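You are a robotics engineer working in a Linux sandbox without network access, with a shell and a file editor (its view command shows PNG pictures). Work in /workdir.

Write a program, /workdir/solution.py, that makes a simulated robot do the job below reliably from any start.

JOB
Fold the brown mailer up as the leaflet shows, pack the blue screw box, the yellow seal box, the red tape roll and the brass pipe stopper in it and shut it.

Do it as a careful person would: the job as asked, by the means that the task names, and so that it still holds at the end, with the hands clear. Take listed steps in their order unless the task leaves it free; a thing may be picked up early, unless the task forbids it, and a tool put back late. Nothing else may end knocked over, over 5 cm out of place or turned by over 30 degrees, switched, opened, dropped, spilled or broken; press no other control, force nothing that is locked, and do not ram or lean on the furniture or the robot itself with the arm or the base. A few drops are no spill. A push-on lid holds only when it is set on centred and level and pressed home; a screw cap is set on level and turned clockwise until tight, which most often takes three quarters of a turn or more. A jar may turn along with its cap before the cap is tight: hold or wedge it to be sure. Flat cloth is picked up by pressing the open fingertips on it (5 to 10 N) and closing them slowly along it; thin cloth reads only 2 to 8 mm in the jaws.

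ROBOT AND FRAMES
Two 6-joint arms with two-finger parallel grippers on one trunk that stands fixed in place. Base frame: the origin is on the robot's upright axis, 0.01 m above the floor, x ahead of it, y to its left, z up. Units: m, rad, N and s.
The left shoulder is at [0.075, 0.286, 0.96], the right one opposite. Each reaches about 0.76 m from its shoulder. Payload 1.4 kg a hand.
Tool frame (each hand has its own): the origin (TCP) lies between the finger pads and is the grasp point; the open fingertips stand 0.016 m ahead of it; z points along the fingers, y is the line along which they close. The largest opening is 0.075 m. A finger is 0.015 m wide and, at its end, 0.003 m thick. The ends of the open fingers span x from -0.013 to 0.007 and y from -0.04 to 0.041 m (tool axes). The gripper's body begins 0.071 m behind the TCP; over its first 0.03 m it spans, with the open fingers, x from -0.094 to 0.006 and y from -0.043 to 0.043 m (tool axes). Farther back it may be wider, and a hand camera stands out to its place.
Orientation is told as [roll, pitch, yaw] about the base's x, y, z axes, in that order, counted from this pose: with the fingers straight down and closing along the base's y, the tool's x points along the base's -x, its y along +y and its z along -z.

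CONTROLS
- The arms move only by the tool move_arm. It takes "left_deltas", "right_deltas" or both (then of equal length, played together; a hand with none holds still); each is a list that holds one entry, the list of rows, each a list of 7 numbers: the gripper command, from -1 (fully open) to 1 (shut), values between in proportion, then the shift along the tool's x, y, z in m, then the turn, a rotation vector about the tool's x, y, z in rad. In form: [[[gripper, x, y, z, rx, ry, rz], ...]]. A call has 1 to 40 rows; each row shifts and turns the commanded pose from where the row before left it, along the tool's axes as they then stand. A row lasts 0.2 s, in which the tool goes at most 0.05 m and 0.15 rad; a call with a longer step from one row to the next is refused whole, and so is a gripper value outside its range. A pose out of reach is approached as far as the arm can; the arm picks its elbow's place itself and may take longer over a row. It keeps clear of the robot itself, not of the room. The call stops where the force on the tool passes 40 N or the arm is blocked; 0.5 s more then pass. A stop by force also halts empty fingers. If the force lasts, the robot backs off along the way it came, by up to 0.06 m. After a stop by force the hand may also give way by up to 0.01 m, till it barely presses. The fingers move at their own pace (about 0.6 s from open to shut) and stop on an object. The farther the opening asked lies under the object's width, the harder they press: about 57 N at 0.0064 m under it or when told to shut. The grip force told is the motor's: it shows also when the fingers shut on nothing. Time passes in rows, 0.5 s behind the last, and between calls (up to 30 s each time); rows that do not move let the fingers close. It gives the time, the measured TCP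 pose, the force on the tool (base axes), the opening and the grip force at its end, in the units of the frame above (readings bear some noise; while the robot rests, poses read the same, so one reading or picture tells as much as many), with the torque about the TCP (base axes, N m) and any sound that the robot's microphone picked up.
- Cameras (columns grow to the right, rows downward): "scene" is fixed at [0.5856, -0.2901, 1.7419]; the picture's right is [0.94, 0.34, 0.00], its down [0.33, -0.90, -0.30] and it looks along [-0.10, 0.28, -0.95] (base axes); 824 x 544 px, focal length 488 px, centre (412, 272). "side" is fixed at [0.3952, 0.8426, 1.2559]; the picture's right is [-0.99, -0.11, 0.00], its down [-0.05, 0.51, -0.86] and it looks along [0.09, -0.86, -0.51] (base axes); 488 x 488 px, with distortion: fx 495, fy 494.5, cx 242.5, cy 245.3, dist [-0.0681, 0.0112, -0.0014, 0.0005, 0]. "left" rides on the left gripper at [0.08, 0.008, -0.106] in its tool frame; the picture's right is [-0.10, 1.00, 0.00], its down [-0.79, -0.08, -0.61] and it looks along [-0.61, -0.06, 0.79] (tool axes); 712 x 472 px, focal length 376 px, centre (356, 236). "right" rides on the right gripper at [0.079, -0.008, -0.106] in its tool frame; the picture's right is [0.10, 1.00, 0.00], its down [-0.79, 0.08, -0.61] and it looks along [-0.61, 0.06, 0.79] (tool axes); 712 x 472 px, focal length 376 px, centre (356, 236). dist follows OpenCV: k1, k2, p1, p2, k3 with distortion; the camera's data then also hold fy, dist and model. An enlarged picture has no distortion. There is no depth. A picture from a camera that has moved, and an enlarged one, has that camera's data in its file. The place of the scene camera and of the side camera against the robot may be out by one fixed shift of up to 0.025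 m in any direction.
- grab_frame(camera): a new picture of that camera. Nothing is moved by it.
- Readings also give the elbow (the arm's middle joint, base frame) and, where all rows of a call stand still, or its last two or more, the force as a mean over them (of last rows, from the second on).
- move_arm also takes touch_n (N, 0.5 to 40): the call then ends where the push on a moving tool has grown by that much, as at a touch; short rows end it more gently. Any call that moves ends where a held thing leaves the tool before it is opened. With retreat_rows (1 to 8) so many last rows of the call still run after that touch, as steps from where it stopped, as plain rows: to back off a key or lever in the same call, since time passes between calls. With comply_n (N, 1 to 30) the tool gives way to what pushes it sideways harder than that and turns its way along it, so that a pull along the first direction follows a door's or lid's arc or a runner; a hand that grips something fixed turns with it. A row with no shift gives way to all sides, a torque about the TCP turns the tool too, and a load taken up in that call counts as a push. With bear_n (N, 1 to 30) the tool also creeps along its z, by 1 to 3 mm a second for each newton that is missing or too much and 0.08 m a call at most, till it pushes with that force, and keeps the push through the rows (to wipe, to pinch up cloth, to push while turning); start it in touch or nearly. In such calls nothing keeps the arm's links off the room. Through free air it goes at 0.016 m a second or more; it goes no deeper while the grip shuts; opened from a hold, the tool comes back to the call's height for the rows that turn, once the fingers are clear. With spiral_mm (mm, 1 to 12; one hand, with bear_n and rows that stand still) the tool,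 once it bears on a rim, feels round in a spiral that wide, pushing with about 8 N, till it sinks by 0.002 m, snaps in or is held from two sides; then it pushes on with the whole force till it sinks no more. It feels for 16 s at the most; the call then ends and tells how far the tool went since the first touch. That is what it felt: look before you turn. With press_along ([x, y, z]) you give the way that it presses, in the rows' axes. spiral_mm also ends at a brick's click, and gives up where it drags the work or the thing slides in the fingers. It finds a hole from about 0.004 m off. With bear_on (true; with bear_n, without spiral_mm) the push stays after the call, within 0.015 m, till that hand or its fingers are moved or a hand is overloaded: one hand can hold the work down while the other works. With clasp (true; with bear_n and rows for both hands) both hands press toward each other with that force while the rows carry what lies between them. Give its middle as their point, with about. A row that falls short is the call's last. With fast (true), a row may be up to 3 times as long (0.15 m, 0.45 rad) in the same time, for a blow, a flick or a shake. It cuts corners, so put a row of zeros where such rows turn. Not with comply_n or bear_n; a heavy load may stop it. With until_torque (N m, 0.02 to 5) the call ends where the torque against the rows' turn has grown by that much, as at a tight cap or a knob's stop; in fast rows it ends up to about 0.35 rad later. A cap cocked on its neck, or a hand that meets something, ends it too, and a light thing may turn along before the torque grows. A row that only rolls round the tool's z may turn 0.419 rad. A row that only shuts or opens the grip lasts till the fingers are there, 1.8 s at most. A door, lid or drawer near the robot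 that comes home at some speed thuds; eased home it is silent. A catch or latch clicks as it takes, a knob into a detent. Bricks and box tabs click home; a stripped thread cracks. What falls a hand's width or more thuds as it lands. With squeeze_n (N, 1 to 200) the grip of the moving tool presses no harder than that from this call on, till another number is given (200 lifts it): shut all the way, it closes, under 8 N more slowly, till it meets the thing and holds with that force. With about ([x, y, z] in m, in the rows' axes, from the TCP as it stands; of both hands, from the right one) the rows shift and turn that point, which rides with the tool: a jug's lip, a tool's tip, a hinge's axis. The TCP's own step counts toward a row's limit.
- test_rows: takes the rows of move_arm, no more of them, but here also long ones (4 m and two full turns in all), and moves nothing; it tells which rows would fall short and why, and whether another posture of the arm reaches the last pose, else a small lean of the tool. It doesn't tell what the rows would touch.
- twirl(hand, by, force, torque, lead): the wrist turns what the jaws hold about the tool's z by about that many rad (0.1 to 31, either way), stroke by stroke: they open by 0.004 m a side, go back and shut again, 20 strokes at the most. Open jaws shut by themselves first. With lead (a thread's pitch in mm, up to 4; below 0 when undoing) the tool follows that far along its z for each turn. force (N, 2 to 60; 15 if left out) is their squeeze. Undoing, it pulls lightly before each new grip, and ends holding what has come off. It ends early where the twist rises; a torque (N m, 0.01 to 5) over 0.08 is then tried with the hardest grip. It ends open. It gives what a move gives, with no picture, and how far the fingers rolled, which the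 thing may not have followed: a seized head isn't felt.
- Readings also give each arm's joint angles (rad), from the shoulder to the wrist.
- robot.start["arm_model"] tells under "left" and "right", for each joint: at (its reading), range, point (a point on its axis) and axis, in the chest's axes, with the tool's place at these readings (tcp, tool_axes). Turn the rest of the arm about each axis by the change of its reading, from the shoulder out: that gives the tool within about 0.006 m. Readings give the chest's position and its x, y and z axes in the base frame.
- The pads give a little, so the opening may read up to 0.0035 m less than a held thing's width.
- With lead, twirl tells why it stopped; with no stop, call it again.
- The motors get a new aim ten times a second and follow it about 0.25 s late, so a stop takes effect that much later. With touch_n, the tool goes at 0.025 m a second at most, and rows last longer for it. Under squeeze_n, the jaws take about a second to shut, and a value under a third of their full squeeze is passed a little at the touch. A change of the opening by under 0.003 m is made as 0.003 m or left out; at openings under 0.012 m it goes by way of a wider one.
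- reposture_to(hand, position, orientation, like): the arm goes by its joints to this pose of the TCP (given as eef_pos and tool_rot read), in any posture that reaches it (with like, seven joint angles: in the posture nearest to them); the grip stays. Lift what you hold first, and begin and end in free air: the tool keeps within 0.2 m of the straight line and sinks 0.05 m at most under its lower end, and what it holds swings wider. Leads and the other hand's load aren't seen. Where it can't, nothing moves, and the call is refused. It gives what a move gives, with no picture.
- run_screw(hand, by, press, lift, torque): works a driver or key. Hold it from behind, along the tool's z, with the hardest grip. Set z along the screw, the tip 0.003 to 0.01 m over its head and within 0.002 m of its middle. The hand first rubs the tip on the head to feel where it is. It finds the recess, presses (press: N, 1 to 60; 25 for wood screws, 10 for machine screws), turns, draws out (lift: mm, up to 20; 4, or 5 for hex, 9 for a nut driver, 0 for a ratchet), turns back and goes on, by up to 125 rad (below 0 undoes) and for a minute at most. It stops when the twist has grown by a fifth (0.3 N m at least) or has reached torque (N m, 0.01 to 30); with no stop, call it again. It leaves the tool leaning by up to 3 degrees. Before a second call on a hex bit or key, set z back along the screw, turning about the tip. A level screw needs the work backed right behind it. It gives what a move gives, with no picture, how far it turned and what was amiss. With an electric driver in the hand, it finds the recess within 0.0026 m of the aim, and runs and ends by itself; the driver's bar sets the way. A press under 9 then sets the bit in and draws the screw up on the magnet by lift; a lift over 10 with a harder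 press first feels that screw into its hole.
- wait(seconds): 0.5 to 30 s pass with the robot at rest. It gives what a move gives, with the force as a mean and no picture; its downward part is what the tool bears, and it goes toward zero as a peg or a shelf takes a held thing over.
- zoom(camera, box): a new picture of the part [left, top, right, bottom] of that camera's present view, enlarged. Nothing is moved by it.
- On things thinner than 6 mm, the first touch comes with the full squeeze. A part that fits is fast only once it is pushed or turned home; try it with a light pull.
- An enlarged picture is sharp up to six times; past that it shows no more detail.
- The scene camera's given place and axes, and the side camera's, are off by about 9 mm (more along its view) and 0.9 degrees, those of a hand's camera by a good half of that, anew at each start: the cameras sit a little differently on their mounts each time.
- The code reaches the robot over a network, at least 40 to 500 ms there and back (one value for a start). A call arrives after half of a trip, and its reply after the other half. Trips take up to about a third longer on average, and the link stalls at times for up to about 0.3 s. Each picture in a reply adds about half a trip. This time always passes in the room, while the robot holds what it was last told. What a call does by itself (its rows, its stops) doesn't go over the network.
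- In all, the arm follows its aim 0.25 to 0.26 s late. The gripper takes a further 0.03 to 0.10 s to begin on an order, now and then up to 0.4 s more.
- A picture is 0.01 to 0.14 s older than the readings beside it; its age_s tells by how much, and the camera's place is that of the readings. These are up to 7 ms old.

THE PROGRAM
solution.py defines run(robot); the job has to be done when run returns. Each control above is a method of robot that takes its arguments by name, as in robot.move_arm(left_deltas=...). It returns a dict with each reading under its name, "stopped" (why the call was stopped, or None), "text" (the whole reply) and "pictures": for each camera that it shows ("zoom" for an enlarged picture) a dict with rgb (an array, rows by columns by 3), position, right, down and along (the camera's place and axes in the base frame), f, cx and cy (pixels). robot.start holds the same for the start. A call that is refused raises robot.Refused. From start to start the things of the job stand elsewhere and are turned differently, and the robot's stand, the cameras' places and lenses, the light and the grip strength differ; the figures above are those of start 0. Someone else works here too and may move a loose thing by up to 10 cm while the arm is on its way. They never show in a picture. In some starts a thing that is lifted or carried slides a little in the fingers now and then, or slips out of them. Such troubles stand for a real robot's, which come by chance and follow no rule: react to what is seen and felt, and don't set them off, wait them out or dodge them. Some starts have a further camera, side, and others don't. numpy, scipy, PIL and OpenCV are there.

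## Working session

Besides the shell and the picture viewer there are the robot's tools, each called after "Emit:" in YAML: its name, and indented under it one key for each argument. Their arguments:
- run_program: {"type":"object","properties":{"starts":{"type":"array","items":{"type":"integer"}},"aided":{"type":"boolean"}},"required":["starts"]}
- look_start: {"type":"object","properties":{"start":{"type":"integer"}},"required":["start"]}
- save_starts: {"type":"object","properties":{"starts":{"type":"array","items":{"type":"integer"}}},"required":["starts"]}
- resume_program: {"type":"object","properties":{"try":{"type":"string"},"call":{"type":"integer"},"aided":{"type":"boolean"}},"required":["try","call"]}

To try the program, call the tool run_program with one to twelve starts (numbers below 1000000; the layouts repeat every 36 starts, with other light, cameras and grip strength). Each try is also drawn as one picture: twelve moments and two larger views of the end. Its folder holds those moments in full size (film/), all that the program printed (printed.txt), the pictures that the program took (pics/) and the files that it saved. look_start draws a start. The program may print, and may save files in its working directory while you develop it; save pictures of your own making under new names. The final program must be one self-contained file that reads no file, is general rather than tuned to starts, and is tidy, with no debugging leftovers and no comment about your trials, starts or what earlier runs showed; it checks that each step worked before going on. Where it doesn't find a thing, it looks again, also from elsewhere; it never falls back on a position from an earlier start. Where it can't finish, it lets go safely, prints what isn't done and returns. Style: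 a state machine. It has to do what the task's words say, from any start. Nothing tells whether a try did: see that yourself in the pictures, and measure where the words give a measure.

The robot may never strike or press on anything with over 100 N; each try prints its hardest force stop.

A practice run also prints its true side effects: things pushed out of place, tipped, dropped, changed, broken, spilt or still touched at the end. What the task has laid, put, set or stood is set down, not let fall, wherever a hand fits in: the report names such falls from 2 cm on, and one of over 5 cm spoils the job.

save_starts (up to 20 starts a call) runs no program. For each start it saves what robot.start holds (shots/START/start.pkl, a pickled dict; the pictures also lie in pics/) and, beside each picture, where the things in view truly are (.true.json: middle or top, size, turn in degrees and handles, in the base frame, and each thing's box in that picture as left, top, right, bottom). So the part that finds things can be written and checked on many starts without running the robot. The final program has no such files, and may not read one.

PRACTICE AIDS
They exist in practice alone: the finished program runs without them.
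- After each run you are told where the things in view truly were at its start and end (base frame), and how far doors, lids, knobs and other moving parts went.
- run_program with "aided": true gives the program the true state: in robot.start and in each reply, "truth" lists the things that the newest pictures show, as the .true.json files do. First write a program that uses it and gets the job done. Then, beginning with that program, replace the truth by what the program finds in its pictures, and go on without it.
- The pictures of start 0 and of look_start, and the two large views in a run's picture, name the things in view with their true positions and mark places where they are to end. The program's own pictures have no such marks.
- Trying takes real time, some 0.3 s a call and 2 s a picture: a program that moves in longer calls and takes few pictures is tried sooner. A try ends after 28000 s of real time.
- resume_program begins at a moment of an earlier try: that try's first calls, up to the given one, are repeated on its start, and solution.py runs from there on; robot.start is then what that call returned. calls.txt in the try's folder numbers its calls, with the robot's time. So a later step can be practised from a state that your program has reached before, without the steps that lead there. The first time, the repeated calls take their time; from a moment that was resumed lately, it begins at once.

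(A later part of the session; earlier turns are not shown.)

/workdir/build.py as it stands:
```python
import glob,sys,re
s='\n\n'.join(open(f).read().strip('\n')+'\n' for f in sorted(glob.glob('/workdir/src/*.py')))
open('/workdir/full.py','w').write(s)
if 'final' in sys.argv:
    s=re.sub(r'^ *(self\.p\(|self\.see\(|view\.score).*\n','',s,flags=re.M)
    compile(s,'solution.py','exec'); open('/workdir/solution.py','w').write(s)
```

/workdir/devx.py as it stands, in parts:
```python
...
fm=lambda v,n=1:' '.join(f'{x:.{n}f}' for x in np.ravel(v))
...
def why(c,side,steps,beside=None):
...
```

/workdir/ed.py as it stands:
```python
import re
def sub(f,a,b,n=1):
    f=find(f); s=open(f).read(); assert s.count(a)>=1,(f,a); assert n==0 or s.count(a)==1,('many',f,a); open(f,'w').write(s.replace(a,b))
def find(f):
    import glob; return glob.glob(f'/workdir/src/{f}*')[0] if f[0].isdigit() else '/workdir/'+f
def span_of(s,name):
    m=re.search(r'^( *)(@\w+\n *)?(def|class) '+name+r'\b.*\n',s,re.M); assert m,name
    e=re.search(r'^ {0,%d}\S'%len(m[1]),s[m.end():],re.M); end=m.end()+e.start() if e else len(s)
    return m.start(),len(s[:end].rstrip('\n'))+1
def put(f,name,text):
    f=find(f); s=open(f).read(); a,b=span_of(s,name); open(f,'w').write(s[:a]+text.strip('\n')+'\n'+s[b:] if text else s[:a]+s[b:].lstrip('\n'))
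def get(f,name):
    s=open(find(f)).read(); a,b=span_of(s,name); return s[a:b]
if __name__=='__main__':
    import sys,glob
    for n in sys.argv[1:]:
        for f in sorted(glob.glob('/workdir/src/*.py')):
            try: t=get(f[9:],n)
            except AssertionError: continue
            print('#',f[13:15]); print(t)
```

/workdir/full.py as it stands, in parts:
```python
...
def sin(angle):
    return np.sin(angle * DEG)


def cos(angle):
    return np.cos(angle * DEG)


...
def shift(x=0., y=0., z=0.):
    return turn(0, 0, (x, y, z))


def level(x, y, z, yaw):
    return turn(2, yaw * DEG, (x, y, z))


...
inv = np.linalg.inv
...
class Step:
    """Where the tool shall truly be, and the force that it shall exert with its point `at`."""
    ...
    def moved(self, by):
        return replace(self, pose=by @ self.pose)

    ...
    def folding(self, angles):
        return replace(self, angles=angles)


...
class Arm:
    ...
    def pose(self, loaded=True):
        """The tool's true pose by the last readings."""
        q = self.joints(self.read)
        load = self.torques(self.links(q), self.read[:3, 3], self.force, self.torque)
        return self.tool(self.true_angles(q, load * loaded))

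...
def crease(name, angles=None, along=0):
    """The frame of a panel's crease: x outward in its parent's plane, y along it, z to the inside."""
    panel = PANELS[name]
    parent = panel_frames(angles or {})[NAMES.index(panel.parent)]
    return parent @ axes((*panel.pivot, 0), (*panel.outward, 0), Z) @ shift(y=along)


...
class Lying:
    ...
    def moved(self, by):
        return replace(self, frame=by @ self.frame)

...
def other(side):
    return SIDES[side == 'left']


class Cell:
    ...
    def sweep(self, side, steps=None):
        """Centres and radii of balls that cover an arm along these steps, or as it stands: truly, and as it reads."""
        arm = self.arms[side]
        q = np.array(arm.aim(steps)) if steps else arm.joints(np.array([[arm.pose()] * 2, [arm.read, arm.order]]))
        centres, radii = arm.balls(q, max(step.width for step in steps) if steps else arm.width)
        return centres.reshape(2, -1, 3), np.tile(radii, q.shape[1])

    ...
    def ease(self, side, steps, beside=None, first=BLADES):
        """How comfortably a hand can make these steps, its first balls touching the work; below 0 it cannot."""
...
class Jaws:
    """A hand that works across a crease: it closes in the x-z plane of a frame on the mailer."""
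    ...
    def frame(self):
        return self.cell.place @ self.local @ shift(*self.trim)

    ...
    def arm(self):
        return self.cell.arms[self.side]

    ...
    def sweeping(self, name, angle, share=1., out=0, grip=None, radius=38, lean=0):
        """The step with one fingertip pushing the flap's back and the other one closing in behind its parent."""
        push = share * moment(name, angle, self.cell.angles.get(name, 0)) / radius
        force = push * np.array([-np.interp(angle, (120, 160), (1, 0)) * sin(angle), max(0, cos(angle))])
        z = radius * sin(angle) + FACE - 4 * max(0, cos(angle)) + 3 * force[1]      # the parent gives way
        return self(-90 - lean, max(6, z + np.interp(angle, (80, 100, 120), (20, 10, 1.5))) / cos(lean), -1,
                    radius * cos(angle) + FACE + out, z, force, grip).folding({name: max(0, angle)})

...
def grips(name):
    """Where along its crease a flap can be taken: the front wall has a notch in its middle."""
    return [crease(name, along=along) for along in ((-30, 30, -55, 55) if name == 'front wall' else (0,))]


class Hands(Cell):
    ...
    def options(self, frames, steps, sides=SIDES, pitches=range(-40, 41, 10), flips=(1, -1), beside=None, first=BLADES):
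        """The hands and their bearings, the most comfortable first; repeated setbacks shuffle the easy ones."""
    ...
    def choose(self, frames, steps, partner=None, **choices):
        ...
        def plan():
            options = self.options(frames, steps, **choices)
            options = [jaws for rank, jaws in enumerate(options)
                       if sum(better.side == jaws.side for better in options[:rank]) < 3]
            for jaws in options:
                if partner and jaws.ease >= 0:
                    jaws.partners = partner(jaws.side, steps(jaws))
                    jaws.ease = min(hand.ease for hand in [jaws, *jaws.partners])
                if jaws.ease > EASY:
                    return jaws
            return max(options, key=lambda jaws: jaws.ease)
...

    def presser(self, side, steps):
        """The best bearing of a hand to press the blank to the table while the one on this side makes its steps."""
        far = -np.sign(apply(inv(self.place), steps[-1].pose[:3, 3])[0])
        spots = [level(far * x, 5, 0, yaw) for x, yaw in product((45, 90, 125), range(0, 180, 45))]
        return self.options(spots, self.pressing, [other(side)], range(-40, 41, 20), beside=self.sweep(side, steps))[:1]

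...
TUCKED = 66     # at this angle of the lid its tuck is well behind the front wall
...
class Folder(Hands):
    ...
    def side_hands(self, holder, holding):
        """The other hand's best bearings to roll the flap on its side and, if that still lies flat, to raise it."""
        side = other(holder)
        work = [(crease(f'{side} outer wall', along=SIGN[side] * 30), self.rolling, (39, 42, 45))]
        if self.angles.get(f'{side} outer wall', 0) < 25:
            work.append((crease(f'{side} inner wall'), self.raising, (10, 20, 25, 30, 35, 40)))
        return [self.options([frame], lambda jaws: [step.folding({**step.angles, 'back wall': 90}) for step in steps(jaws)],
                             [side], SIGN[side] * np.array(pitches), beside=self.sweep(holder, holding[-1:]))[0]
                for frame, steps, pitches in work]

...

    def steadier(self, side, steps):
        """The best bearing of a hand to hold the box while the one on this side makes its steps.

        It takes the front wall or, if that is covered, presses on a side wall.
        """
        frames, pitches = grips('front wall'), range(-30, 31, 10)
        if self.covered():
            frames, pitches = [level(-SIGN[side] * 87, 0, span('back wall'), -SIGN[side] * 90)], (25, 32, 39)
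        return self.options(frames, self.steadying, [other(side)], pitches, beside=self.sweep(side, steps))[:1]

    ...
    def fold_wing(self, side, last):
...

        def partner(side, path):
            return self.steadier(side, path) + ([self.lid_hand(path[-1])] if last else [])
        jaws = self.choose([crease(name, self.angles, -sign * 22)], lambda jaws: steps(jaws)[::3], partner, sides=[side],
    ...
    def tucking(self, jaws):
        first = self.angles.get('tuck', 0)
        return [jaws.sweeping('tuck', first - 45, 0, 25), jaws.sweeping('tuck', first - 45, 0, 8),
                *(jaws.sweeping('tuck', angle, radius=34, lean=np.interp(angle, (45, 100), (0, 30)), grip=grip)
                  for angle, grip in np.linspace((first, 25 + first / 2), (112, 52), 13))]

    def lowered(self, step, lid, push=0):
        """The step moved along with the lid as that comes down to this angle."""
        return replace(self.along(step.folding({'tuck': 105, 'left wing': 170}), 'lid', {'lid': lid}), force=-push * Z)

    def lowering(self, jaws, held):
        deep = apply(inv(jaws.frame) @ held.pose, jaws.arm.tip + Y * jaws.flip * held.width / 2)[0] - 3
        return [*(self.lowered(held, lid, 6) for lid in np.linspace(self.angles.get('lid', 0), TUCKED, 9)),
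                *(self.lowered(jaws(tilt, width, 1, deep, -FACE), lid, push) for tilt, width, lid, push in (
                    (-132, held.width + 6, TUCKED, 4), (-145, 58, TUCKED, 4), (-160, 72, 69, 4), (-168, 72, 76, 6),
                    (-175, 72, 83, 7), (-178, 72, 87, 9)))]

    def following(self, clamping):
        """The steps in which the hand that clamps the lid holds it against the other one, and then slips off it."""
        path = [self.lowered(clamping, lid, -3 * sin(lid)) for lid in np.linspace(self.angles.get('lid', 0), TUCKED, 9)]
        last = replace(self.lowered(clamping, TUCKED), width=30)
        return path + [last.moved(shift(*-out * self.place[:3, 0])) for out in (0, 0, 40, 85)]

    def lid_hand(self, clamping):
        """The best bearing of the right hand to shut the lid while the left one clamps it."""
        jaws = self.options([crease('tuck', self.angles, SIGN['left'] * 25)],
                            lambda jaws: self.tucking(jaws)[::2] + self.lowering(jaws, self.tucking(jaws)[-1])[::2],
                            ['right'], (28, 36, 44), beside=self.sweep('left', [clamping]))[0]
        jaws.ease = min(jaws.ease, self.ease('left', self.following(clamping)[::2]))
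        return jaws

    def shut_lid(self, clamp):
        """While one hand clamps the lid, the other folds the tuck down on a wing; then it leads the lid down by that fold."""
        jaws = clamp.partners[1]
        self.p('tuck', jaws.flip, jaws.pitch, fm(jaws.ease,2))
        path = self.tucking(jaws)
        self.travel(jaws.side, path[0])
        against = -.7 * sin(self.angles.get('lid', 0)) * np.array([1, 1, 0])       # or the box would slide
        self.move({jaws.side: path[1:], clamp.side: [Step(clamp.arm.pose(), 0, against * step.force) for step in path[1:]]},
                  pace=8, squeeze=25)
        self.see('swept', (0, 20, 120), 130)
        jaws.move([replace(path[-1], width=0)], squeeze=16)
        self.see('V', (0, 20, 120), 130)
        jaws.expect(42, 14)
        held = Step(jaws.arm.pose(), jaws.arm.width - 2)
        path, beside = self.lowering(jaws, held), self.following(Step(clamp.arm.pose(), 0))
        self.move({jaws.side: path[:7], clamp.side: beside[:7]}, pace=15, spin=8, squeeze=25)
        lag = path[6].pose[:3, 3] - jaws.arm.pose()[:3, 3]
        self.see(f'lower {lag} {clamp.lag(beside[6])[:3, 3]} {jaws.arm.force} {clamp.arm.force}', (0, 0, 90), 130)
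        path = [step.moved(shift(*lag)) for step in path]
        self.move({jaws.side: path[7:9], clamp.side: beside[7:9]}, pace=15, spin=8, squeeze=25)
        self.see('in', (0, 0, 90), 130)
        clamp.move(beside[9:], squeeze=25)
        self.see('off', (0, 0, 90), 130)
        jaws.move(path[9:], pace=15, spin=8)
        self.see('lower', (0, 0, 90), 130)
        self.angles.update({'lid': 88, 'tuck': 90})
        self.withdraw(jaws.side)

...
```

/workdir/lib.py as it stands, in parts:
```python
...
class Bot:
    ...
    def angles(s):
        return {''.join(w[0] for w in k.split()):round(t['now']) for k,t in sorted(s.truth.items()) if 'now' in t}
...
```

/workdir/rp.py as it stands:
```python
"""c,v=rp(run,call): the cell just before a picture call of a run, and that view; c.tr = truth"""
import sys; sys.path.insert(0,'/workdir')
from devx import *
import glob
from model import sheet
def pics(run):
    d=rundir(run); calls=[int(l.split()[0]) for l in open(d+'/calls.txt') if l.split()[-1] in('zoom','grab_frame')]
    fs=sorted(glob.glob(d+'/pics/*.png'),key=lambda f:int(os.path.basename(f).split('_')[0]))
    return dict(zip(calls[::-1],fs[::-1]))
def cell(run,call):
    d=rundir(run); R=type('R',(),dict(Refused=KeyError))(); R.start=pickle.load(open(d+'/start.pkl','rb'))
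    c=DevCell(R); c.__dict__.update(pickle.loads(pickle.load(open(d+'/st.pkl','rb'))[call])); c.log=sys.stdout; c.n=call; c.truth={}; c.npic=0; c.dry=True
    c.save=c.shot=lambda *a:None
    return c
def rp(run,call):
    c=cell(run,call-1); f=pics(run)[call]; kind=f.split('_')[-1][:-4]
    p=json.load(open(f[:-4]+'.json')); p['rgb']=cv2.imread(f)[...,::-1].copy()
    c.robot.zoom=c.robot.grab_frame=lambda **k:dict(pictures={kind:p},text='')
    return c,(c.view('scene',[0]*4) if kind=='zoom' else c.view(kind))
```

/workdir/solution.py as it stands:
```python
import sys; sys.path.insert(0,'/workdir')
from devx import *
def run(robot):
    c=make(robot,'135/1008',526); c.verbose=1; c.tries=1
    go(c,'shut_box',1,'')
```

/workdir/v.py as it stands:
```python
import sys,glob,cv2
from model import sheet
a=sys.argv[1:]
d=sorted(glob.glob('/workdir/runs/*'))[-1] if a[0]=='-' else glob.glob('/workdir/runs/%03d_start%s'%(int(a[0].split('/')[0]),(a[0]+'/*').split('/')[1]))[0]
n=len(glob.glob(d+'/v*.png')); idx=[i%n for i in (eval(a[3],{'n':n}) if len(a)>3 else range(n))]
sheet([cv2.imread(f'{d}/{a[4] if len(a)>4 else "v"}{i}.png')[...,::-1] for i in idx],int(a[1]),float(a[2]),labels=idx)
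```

Emit:
resume_program:
  try: "135_start1008"
  call: 526
  aided: true

```text
start 1008: the program ran to its end; ended at 1747 s after 37 calls; force stops 0; side effects: none; picture: runs/139_start1008/film.png
truly, at the start (base frame, m): brown mailer middle [0.387, 0.088, 0.747], turned -18.0 degrees; blue screw box middle [0.653, -0.206, 0.758], turned -65.0 degrees; brown mailer inside top [0.388, 0.092, 0.749], turned -18.0 degrees; yellow seal box middle [0.685, -0.127, 0.758], turned -65.0 degrees; red tape roll middle [0.57, -0.169, 0.758], turned -69.0 degrees; brass pipe stopper middle [0.589, -0.241, 0.76], turned -69.0 degrees; brown mailer left outer wall middle [0.267, 0.126, 0.747], turned to -0.0 degrees (shut 90.0, open 0.0); brown mailer left front ear middle [0.251, 0.039, 0.747], turned to -0.0 degrees (shut 90.0, open 0.0); brown mailer left wall top middle [0.232, 0.137, 0.747], turned to 0.0 degrees (shut 90.0, open 0.0); brown mailer front wall middle [0.36, 0.004, 0.747], turned to 0.0 degrees (shut 90.0, open 0.0); brown mailer left back ear middle [0.304, 0.206, 0.747], turned to 0.0 degrees (shut 90.0, open 0.0); brown mailer back wall middle [0.414, 0.173, 0.747], turned to -0.0 degrees (shut 90.0, open 0.0); brown mailer left inner wall middle [0.199, 0.148, 0.747], turned to 0.0 degrees (shut 90.0, open 0.0); brown mailer right outer wall middle [0.507, 0.05, 0.747], turned to -0.0 degrees (shut 90.0, open 0.0); brown mailer left lid wing middle [0.339, 0.288, 0.747], turned to 0.0 degrees (shut 90.0, open 0.0); brown mailer right front ear middle [0.47, -0.03, 0.747], turned to -0.0 degrees (shut 90.0, open 0.0)
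truly, at the end (base frame, m): brown mailer middle [0.452, 0.209, 0.747], turned -64.0 degrees; blue screw box middle [0.635, -0.202, 0.758], turned -62.0 degrees; brown mailer inside top [0.456, 0.211, 0.749], turned -64.0 degrees; red tape roll middle [0.566, -0.163, 0.758], turned -70.0 degrees; brass pipe stopper middle [0.589, -0.236, 0.76], turned -75.0 degrees; brown mailer left wall top middle [0.412, 0.29, 0.812], turned to 88.2 degrees (shut 90.0, open 0.0); brown mailer left lid wing middle [0.418, 0.277, 0.828], turned to 103.4 degrees (shut 90.0, open 0.0); brown mailer left outer wall middle [0.411, 0.293, 0.78], turned to 89.6 degrees (shut 90.0, open 0.0); brown mailer left inner wall middle [0.414, 0.287, 0.78], turned to 91.2 degrees (shut 90.0, open 0.0); brown mailer tuck flap middle [0.403, 0.185, 0.867], turned to 65.8 degrees (shut 90.0, open 0.0); brown mailer lid middle [0.464, 0.215, 0.846], turned to 51.6 degrees (shut 90.0, open 0.0); brown mailer front wall middle [0.401, 0.184, 0.779], turned to 89.6 degrees (shut 90.0, open 0.0); brown mailer back wall middle [0.503, 0.234, 0.78], turned to 89.9 degrees (shut 90.0, open 0.0); brown mailer right lid wing middle [0.485, 0.14, 0.828], turned to 101.9 degrees (shut 90.0, open 0.0)
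truly, parts that move: brown mailer left outer wall turns from 90 (shut) to 0 (open) degrees: -0 at the start, -0 to 89.6 on the way, 89.6 at the end; brown mailer left front ear turns from 90 (shut) to 0 (open) degrees: -0 at the start, -0 to -0 on the way, -0 at the end; brown mailer left wall top turns from 90 (shut) to 0 (open) degrees: 0 at the start, 0 to 89 on the way, 88.2 at the end; brown mailer front wall turns from 90 (shut) to 0 (open) degrees: 0 at the start, 0 to 90.9 on the way, 89.6 at the end; brown mailer left back ear turns from 90 (shut) to 0 (open) degrees: 0 at the start, 0 to 89.5 on the way, 89.5 at the end; brown mailer back wall turns from 90 (shut) to 0 (open) degrees: -0 at the start, -0 to 91.2 on the way, 89.9 at the end; brown mailer left inner wall turns from 90 (shut) to 0 (open) degrees: 0 at the start, 0 to 91.2 on the way, 91.2 at the end; brown mailer right outer wall turns from 90 (shut) to 0 (open) degrees: -0 at the start, -0 to 90.4 on the way, 89.6 at the end
Setback in shut_box: the mailer is not to be seen
```

```bash
cd /workdir && ./sl 139_start1008 shut_box 100 170 | sed 's/ yellow.*//' | grep -v '^V'
```

```text
== 526 shut_box
choose left -1 42 -82 25 95 ease 0.06 | -1 39 87 0 | -1 36 25 -22
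 c530 take in -20.0 0.5 3.1 out 19.2 3.0 a-0.2 w39.2 F 1 -0 10
 c532 fold_wing in -29.9 -0.1 4.9 out -30.0 -1.7 a-91.1 w6.6 F 6 -3 -1
S9 c534 sweep llw172 l49 rlw102 tf45 @-1 3 -1 y-1 t0
tuck -1 36 0.06
S10 c540 swept llw172 l49 rlw102 tf114 @1 8 -1 y3 t0
 c541 shut_lid in -23.9 -15.8 26.4 out -42.4 -9.1 a-117.5 w40.0 F 5 0 -0
S11 c542 V llw172 l49 rlw102 tf115 @1 9 -1 y5 t0
  c543 STOP stopped in row 3 (right hand): the held thing left the tool; the commanded pose is now the measured one
S12 c545 lower [ 4.4 -0.4  3.4] [-1.1 -0.3  1.1] [-0.5  0.2  6.6] [ 0.3 -0.2 -4.4] llw172 l67 rlw102 tf107 @-1 13 1 y5 t1
S13 c547 in llw172 l71 rlw102 tf107 @0 13 1 y5 t1
  c548 STOP stopped in row 5 (right hand): the held thing left the tool; the commanded pose is now the measured one
 c549 shut_lid in 54.2 6.5 28.9 out 53.9 0.8 a-90.7 w30.4 F 1 -2 -1
S14 c550 off llw148 l73 rlw102 tf102 @-59 18 36 y9 t24
 c551 shut_lid in -4.5 -27.0 105.4 out -60.5 60.5 a-141.3 w71.8 F 0 -0 -0
S15 c552 lower llw148 l73 rlw102 tf102 @-59 18 36 y9 t23
!! 562 the mailer is not to be seen
   at shut_box locate
S22 c563 failed llw103 lwt88 l52 rlw102 tf66 @-179 67 -1 y34 t0
```

```bash
cd /workdir && python3 v.py - 2 .75 "[13,14,15,22]" r
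```

```text
(no output)
```

View /workdir/pics/m.png

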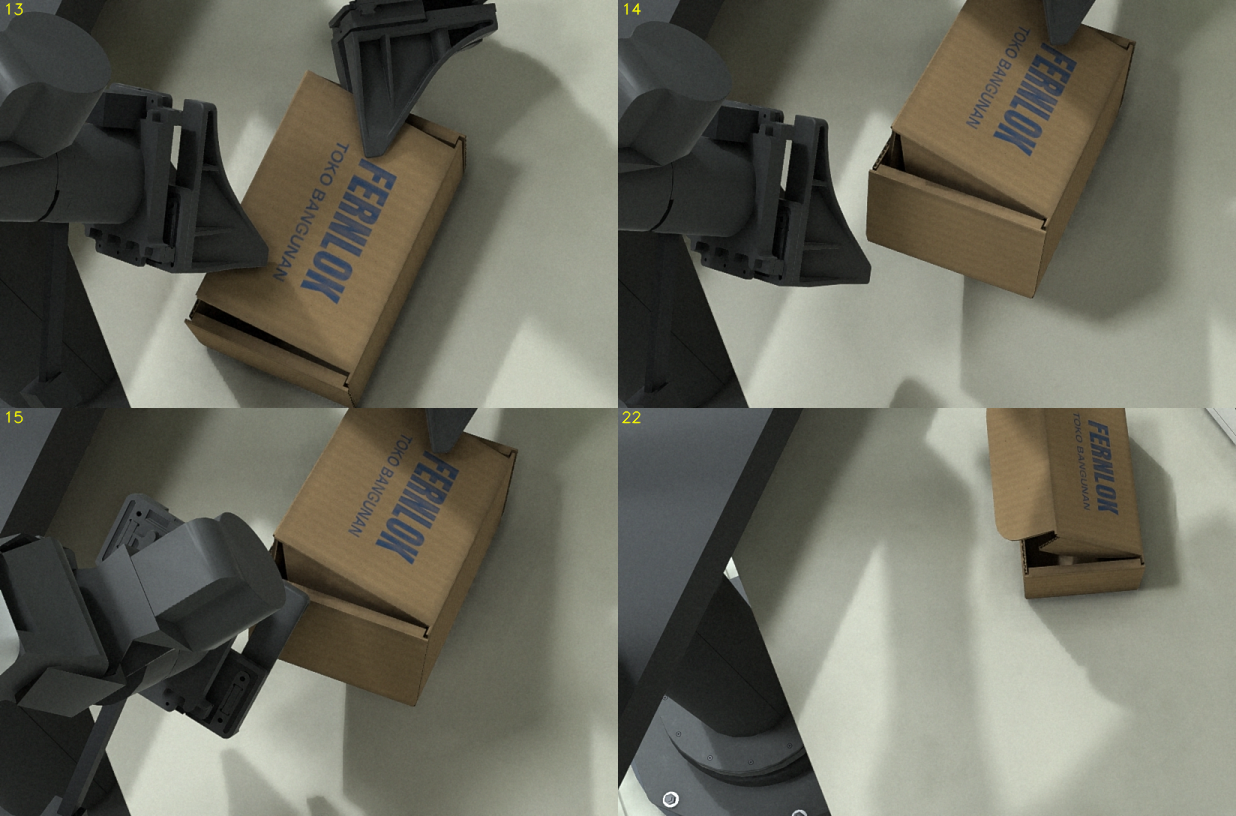

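```bash
cd /workdir && python3 - <<'E'
from ed import *
put('70','following','''    def following(self, clamp, clamping):
        """The steps in which a hand takes the lid down that it clamps, then lets the wing down and slips out of the box."""
        beside = clamping.pose @ inv(clamp.sweeping('left wing', 170).pose)
        freeing = [clamp.sweeping('left wing', angle, 0, radius=34, lean=-lean)
                   for angle, lean in ((160, 8), (145, 20), (130, 30), (115, 35), (100, 35))]
        outward = clamp.frame[:3, :3] @ (cos(35), 0, -sin(35))
        freeing += [freeing[-1].moved(shift(*far * outward)) for far in (0, 25, 50)]
        return [*(self.lowered(clamping.folding({'left wing': 170}), lid, -3 * sin(lid))
                  for lid in np.linspace(self.angles['lid'], TUCKED, 9)),
                *(self.lowered(step.moved(beside), TUCKED) for step in freeing)]
''')
sub('70',"step.folding({'tuck': 105, 'left wing': 170}), 'lid'","step.folding({**step.angles, 'tuck': 105}), 'lid'")
put('70','lid_hand','''    def lid_hand(self, clamp):
        """The best bearing of the right hand to shut the lid together with the left one, which clamps it."""
        def steps(jaws):
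            return self.tucking(jaws)[::2] + self.lowering(jaws, self.tucking(jaws)[-1])[::2]
        path = self.following(clamp, clamp.sweeping('left wing', 170, grip=0))
        jaws = self.options([crease('tuck', self.angles, -25)], steps, ['right'], (28, 36, 44),
                            beside=self.sweep('left', path[:1]))[0]
        jaws.ease = min(jaws.ease, self.ease('left', path[:8:2]),
                        self.ease('left', path[8::2], self.sweep('right', steps(jaws)[-4:-3])))
        return jaws
''')
sub('70',"""        def partner(side, path):
            return self.steadier(side, path) + ([self.lid_hand(path[-1])] if last else [])""","""        def partner(jaws, path):
            return self.steadier(jaws, path) + ([self.lid_hand(jaws)] if last else [])""")
sub('70',"self.following(Step(clamp.arm.pose(), 0))","self.following(clamp, Step(clamp.arm.pose(), 0))")
sub('70',"np.linspace(self.angles.get('lid', 0), TUCKED, 9)","np.linspace(self.angles['lid'], TUCKED, 9)")
sub('70',"sin(self.angles.get('lid', 0))","sin(self.angles['lid'])")
sub('60',"partner(jaws.side, steps(jaws))","partner(jaws, steps(jaws))")
sub('60','''    def presser(self, side, steps):
        """The best bearing of a hand to press the blank to the table while the one on this side makes its steps."""''','''    def presser(self, worker, steps):
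        """The best bearing of a hand to press the blank to the table while the other one makes its steps."""''')
sub('60',"[other(side)], range(-40, 41, 20), beside=self.sweep(side, steps))[:1]","[other(worker.side)], range(-40, 41, 20),\n                            beside=self.sweep(worker.side, steps))[:1]")
sub('70','''    def steadier(self, side, steps):
        """The best bearing of a hand to hold the box while the one on this side makes its steps.''','''    def steadier(self, worker, steps):
        """The best bearing of a hand to hold the box while the other one makes its steps.''')
sub('70',"        frames, pitches = grips('front wall'), range(-30, 31, 10)","        side, frames, pitches = worker.side, grips('front wall'), range(-30, 31, 10)")
sub('70',"side = other(holder)","side = other(holder.side)")
sub('70',"self.sweep(holder, holding[-1:])","self.sweep(holder.side, holding[-1:])")
E
python3 build.py; cat > /tmp/b.py <<'E'
import sys; sys.path.insert(0,'/workdir')
from rp import *
c=cell('135/1008',493); c.tries=0; c.things={}; c.leaflet=None; c.angles['lid']=0
def table(x,y,yaw,verbose=0):
    c.place=level(x,y,c.height,yaw); out=[]
    for pitch in (42,48):
        j=Jaws(c,'left',crease('left wing',c.angles,22),-1,pitch)
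        st=j.sweeping('left wing',170,grip=0); r=c.lid_hand(j)
        if verbose:
            b=c.sweep('right',c.lowering(r,c.tucking(r)[-1])[8:9])
            for s in c.following(j,st)[8::2]: print(pitch,r.pitch,fm(s.width,0),why(c,'left',[s],b).split(' q')[0])
        out.append(fm(100*r.ease,0))
    return f'{x} {y} {yaw}: '+'/'.join(out)
print(table(378,60,-105,1))
for x in (340,365,390):
  for y in (10,50,90,130): print(*[table(x,y,yaw) for yaw in (-92,-98,-104,-110)],sep=' ; ')
E
python3 /tmp/b.py
```

```text
42 36 0 lee 0.41(J4-@0o) trunk 86 oth 54 clut 958 card 15:low/31@0
42 36 24 lee -0.44(J4-@0o) trunk 67 oth 67 clut 958 card -8:T/43@0
42 36 44 lee -0.84(J4-@0o) trunk 44 oth 44 clut 958 card -38:T/27@0
42 36 55 lee -0.84(J4-@0o) trunk 45 oth 45 clut 958 card -40:T/27@0
42 36 55 lee -0.75(J4-@0o) trunk 56 oth 56 clut 958 card -14:T/27@0
48 36 0 lee 0.31(J4-@0o) trunk 79 oth 38 clut 958 card 11:low/31@0
48 36 24 lee -0.40(J4-@0o) trunk 52 oth 52 clut 958 card -2:T/43@0
48 36 44 lee -0.78(J4-@0o) trunk 37 oth 37 clut 958 card -33:T/27@0
48 36 55 lee -0.76(J4-@0o) trunk 40 oth 40 clut 958 card -35:T/27@0
48 36 55 lee -0.63(J4-@0o) trunk 62 oth 62 clut 958 card -9:T/27@0
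378 60 -105: -183/-177
340 10 -92: -215/-214 ; 340 10 -98: -206/-203 ; 340 10 -104: -196/-193 ; 340 10 -110: -187/-182
340 50 -92: -221/-220 ; 340 50 -98: -210/-208 ; 340 50 -104: -201/-197 ; 340 50 -110: -192/-185
340 90 -92: -223/-221 ; 340 90 -98: -213/-209 ; 340 90 -104: -205/-197 ; 340 90 -110: -198/-187
340 130 -92: -223/-219 ; 340 130 -98: -215/-207 ; 340 130 -104: -209/-196 ; 340 130 -110: -208/-187
365 10 -92: -204/-201 ; 365 10 -98: -194/-191 ; 365 10 -104: -185/-181 ; 365 10 -110: -176/-171
365 50 -92: -208/-206 ; 365 50 -98: -198/-195 ; 365 50 -104: -189/-184 ; 365 50 -110: -181/-174
365 90 -92: -210/-208 ; 365 90 -98: -201/-196 ; 365 90 -104: -193/-185 ; 365 90 -110: -186/-175
365 130 -92: -211/-206 ; 365 130 -98: -203/-194 ; 365 130 -104: -196/-184 ; 365 130 -110: -194/-175
390 10 -92: -192/-189 ; 390 10 -98: -183/-179 ; 390 10 -104: -174/-169 ; 390 10 -110: -166/-160
390 50 -92: -196/-193 ; 390 50 -98: -187/-183 ; 390 50 -104: -178/-172 ; 390 50 -110: -171/-163
390 90 -92: -198/-195 ; 390 90 -98: -189/-184 ; 390 90 -104: -181/-173 ; 390 90 -110: -175/-164
390 130 -92: -199/-193 ; 390 130 -98: -191/-182 ; 390 130 -104: -185/-172 ; 390 130 -110: -181/-164
```

```bash
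cd /workdir && ls && wc -l src/*.py && diff <(cat src_v16/*.py) <(cat src/*.py) | wc -l && cat /tmp/b.py
```

```text
__pycache__
ang.py
bodyfit.py
build.py
cal33.pkl
calall.pkl
calfit.py
calval.pkl
crop.py
dbg.py
dev.py
devx.py
dry.py
ed.py
edges.pkl
feas.py
final_v15.py
flex.pkl
flexfit.py
fr
full.py
fz.py
gfit.py
gfit2.py
guard.pkl
guard0.pkl
hook.py
kin.py
lay.py
lg
lib.py
m1.py
m2.py
m3.py
m4.py
m5.py
m6.py
m7.py
m8.py
maps.py
maps2.py
model.py
mont.py
old_lid.txt
ops.py
p36
peek.py
pic.py
pics
plan36.py
pnp.py
pnp5.pkl
prim.py
rect.py
room.py
rooms.pkl
rp.py
rs
runs
search.py
shots
sl
solution.py
src
src_v11
src_v12
src_v13
src_v14
src_v15
src_v16
src_v7
st.py
start0
stt.py
t_edge.py
t_lid.py
t_room.py
t_shut.py
t_things.py
t_vis.py
tab.py
tab2.py
tips.py
top.py
top2.py
tr.py
v.py
   121 src/10_geometry.py
   164 src/20_arm.py
   141 src/30_mailer.py
    65 src/35_things.py
   317 src/40_vision.py
   335 src/50_cell.py
   403 src/60_hands.py
   440 src/70_folding.py
   194 src/80_packing.py
   209 src/90_job.py
  2389 total
181
import sys; sys.path.insert(0,'/workdir')
from rp import *
c=cell('135/1008',493); c.tries=0; c.things={}; c.leaflet=None; c.angles['lid']=0
def table(x,y,yaw,verbose=0):
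    c.place=level(x,y,c.height,yaw); out=[]
    for pitch in (42,48):
        j=Jaws(c,'left',crease('left wing',c.angles,22),-1,pitch)
        st=j.sweeping('left wing',170,grip=0); r=c.lid_hand(j)
        if verbose:
            b=c.sweep('right',c.lowering(r,c.tucking(r)[-1])[8:9])
            for s in c.following(j,st)[8::2]: print(pitch,r.pitch,fm(s.width,0),why(c,'left',[s],b).split(' q')[0])
        out.append(fm(100*r.ease,0))
    return f'{x} {y} {yaw}: '+'/'.join(out)
print(table(378,60,-105,1))
for x in (340,365,390):
  for y in (10,50,90,130): print(*[table(x,y,yaw) for yaw in (-92,-98,-104,-110)],sep=' ; ')
```

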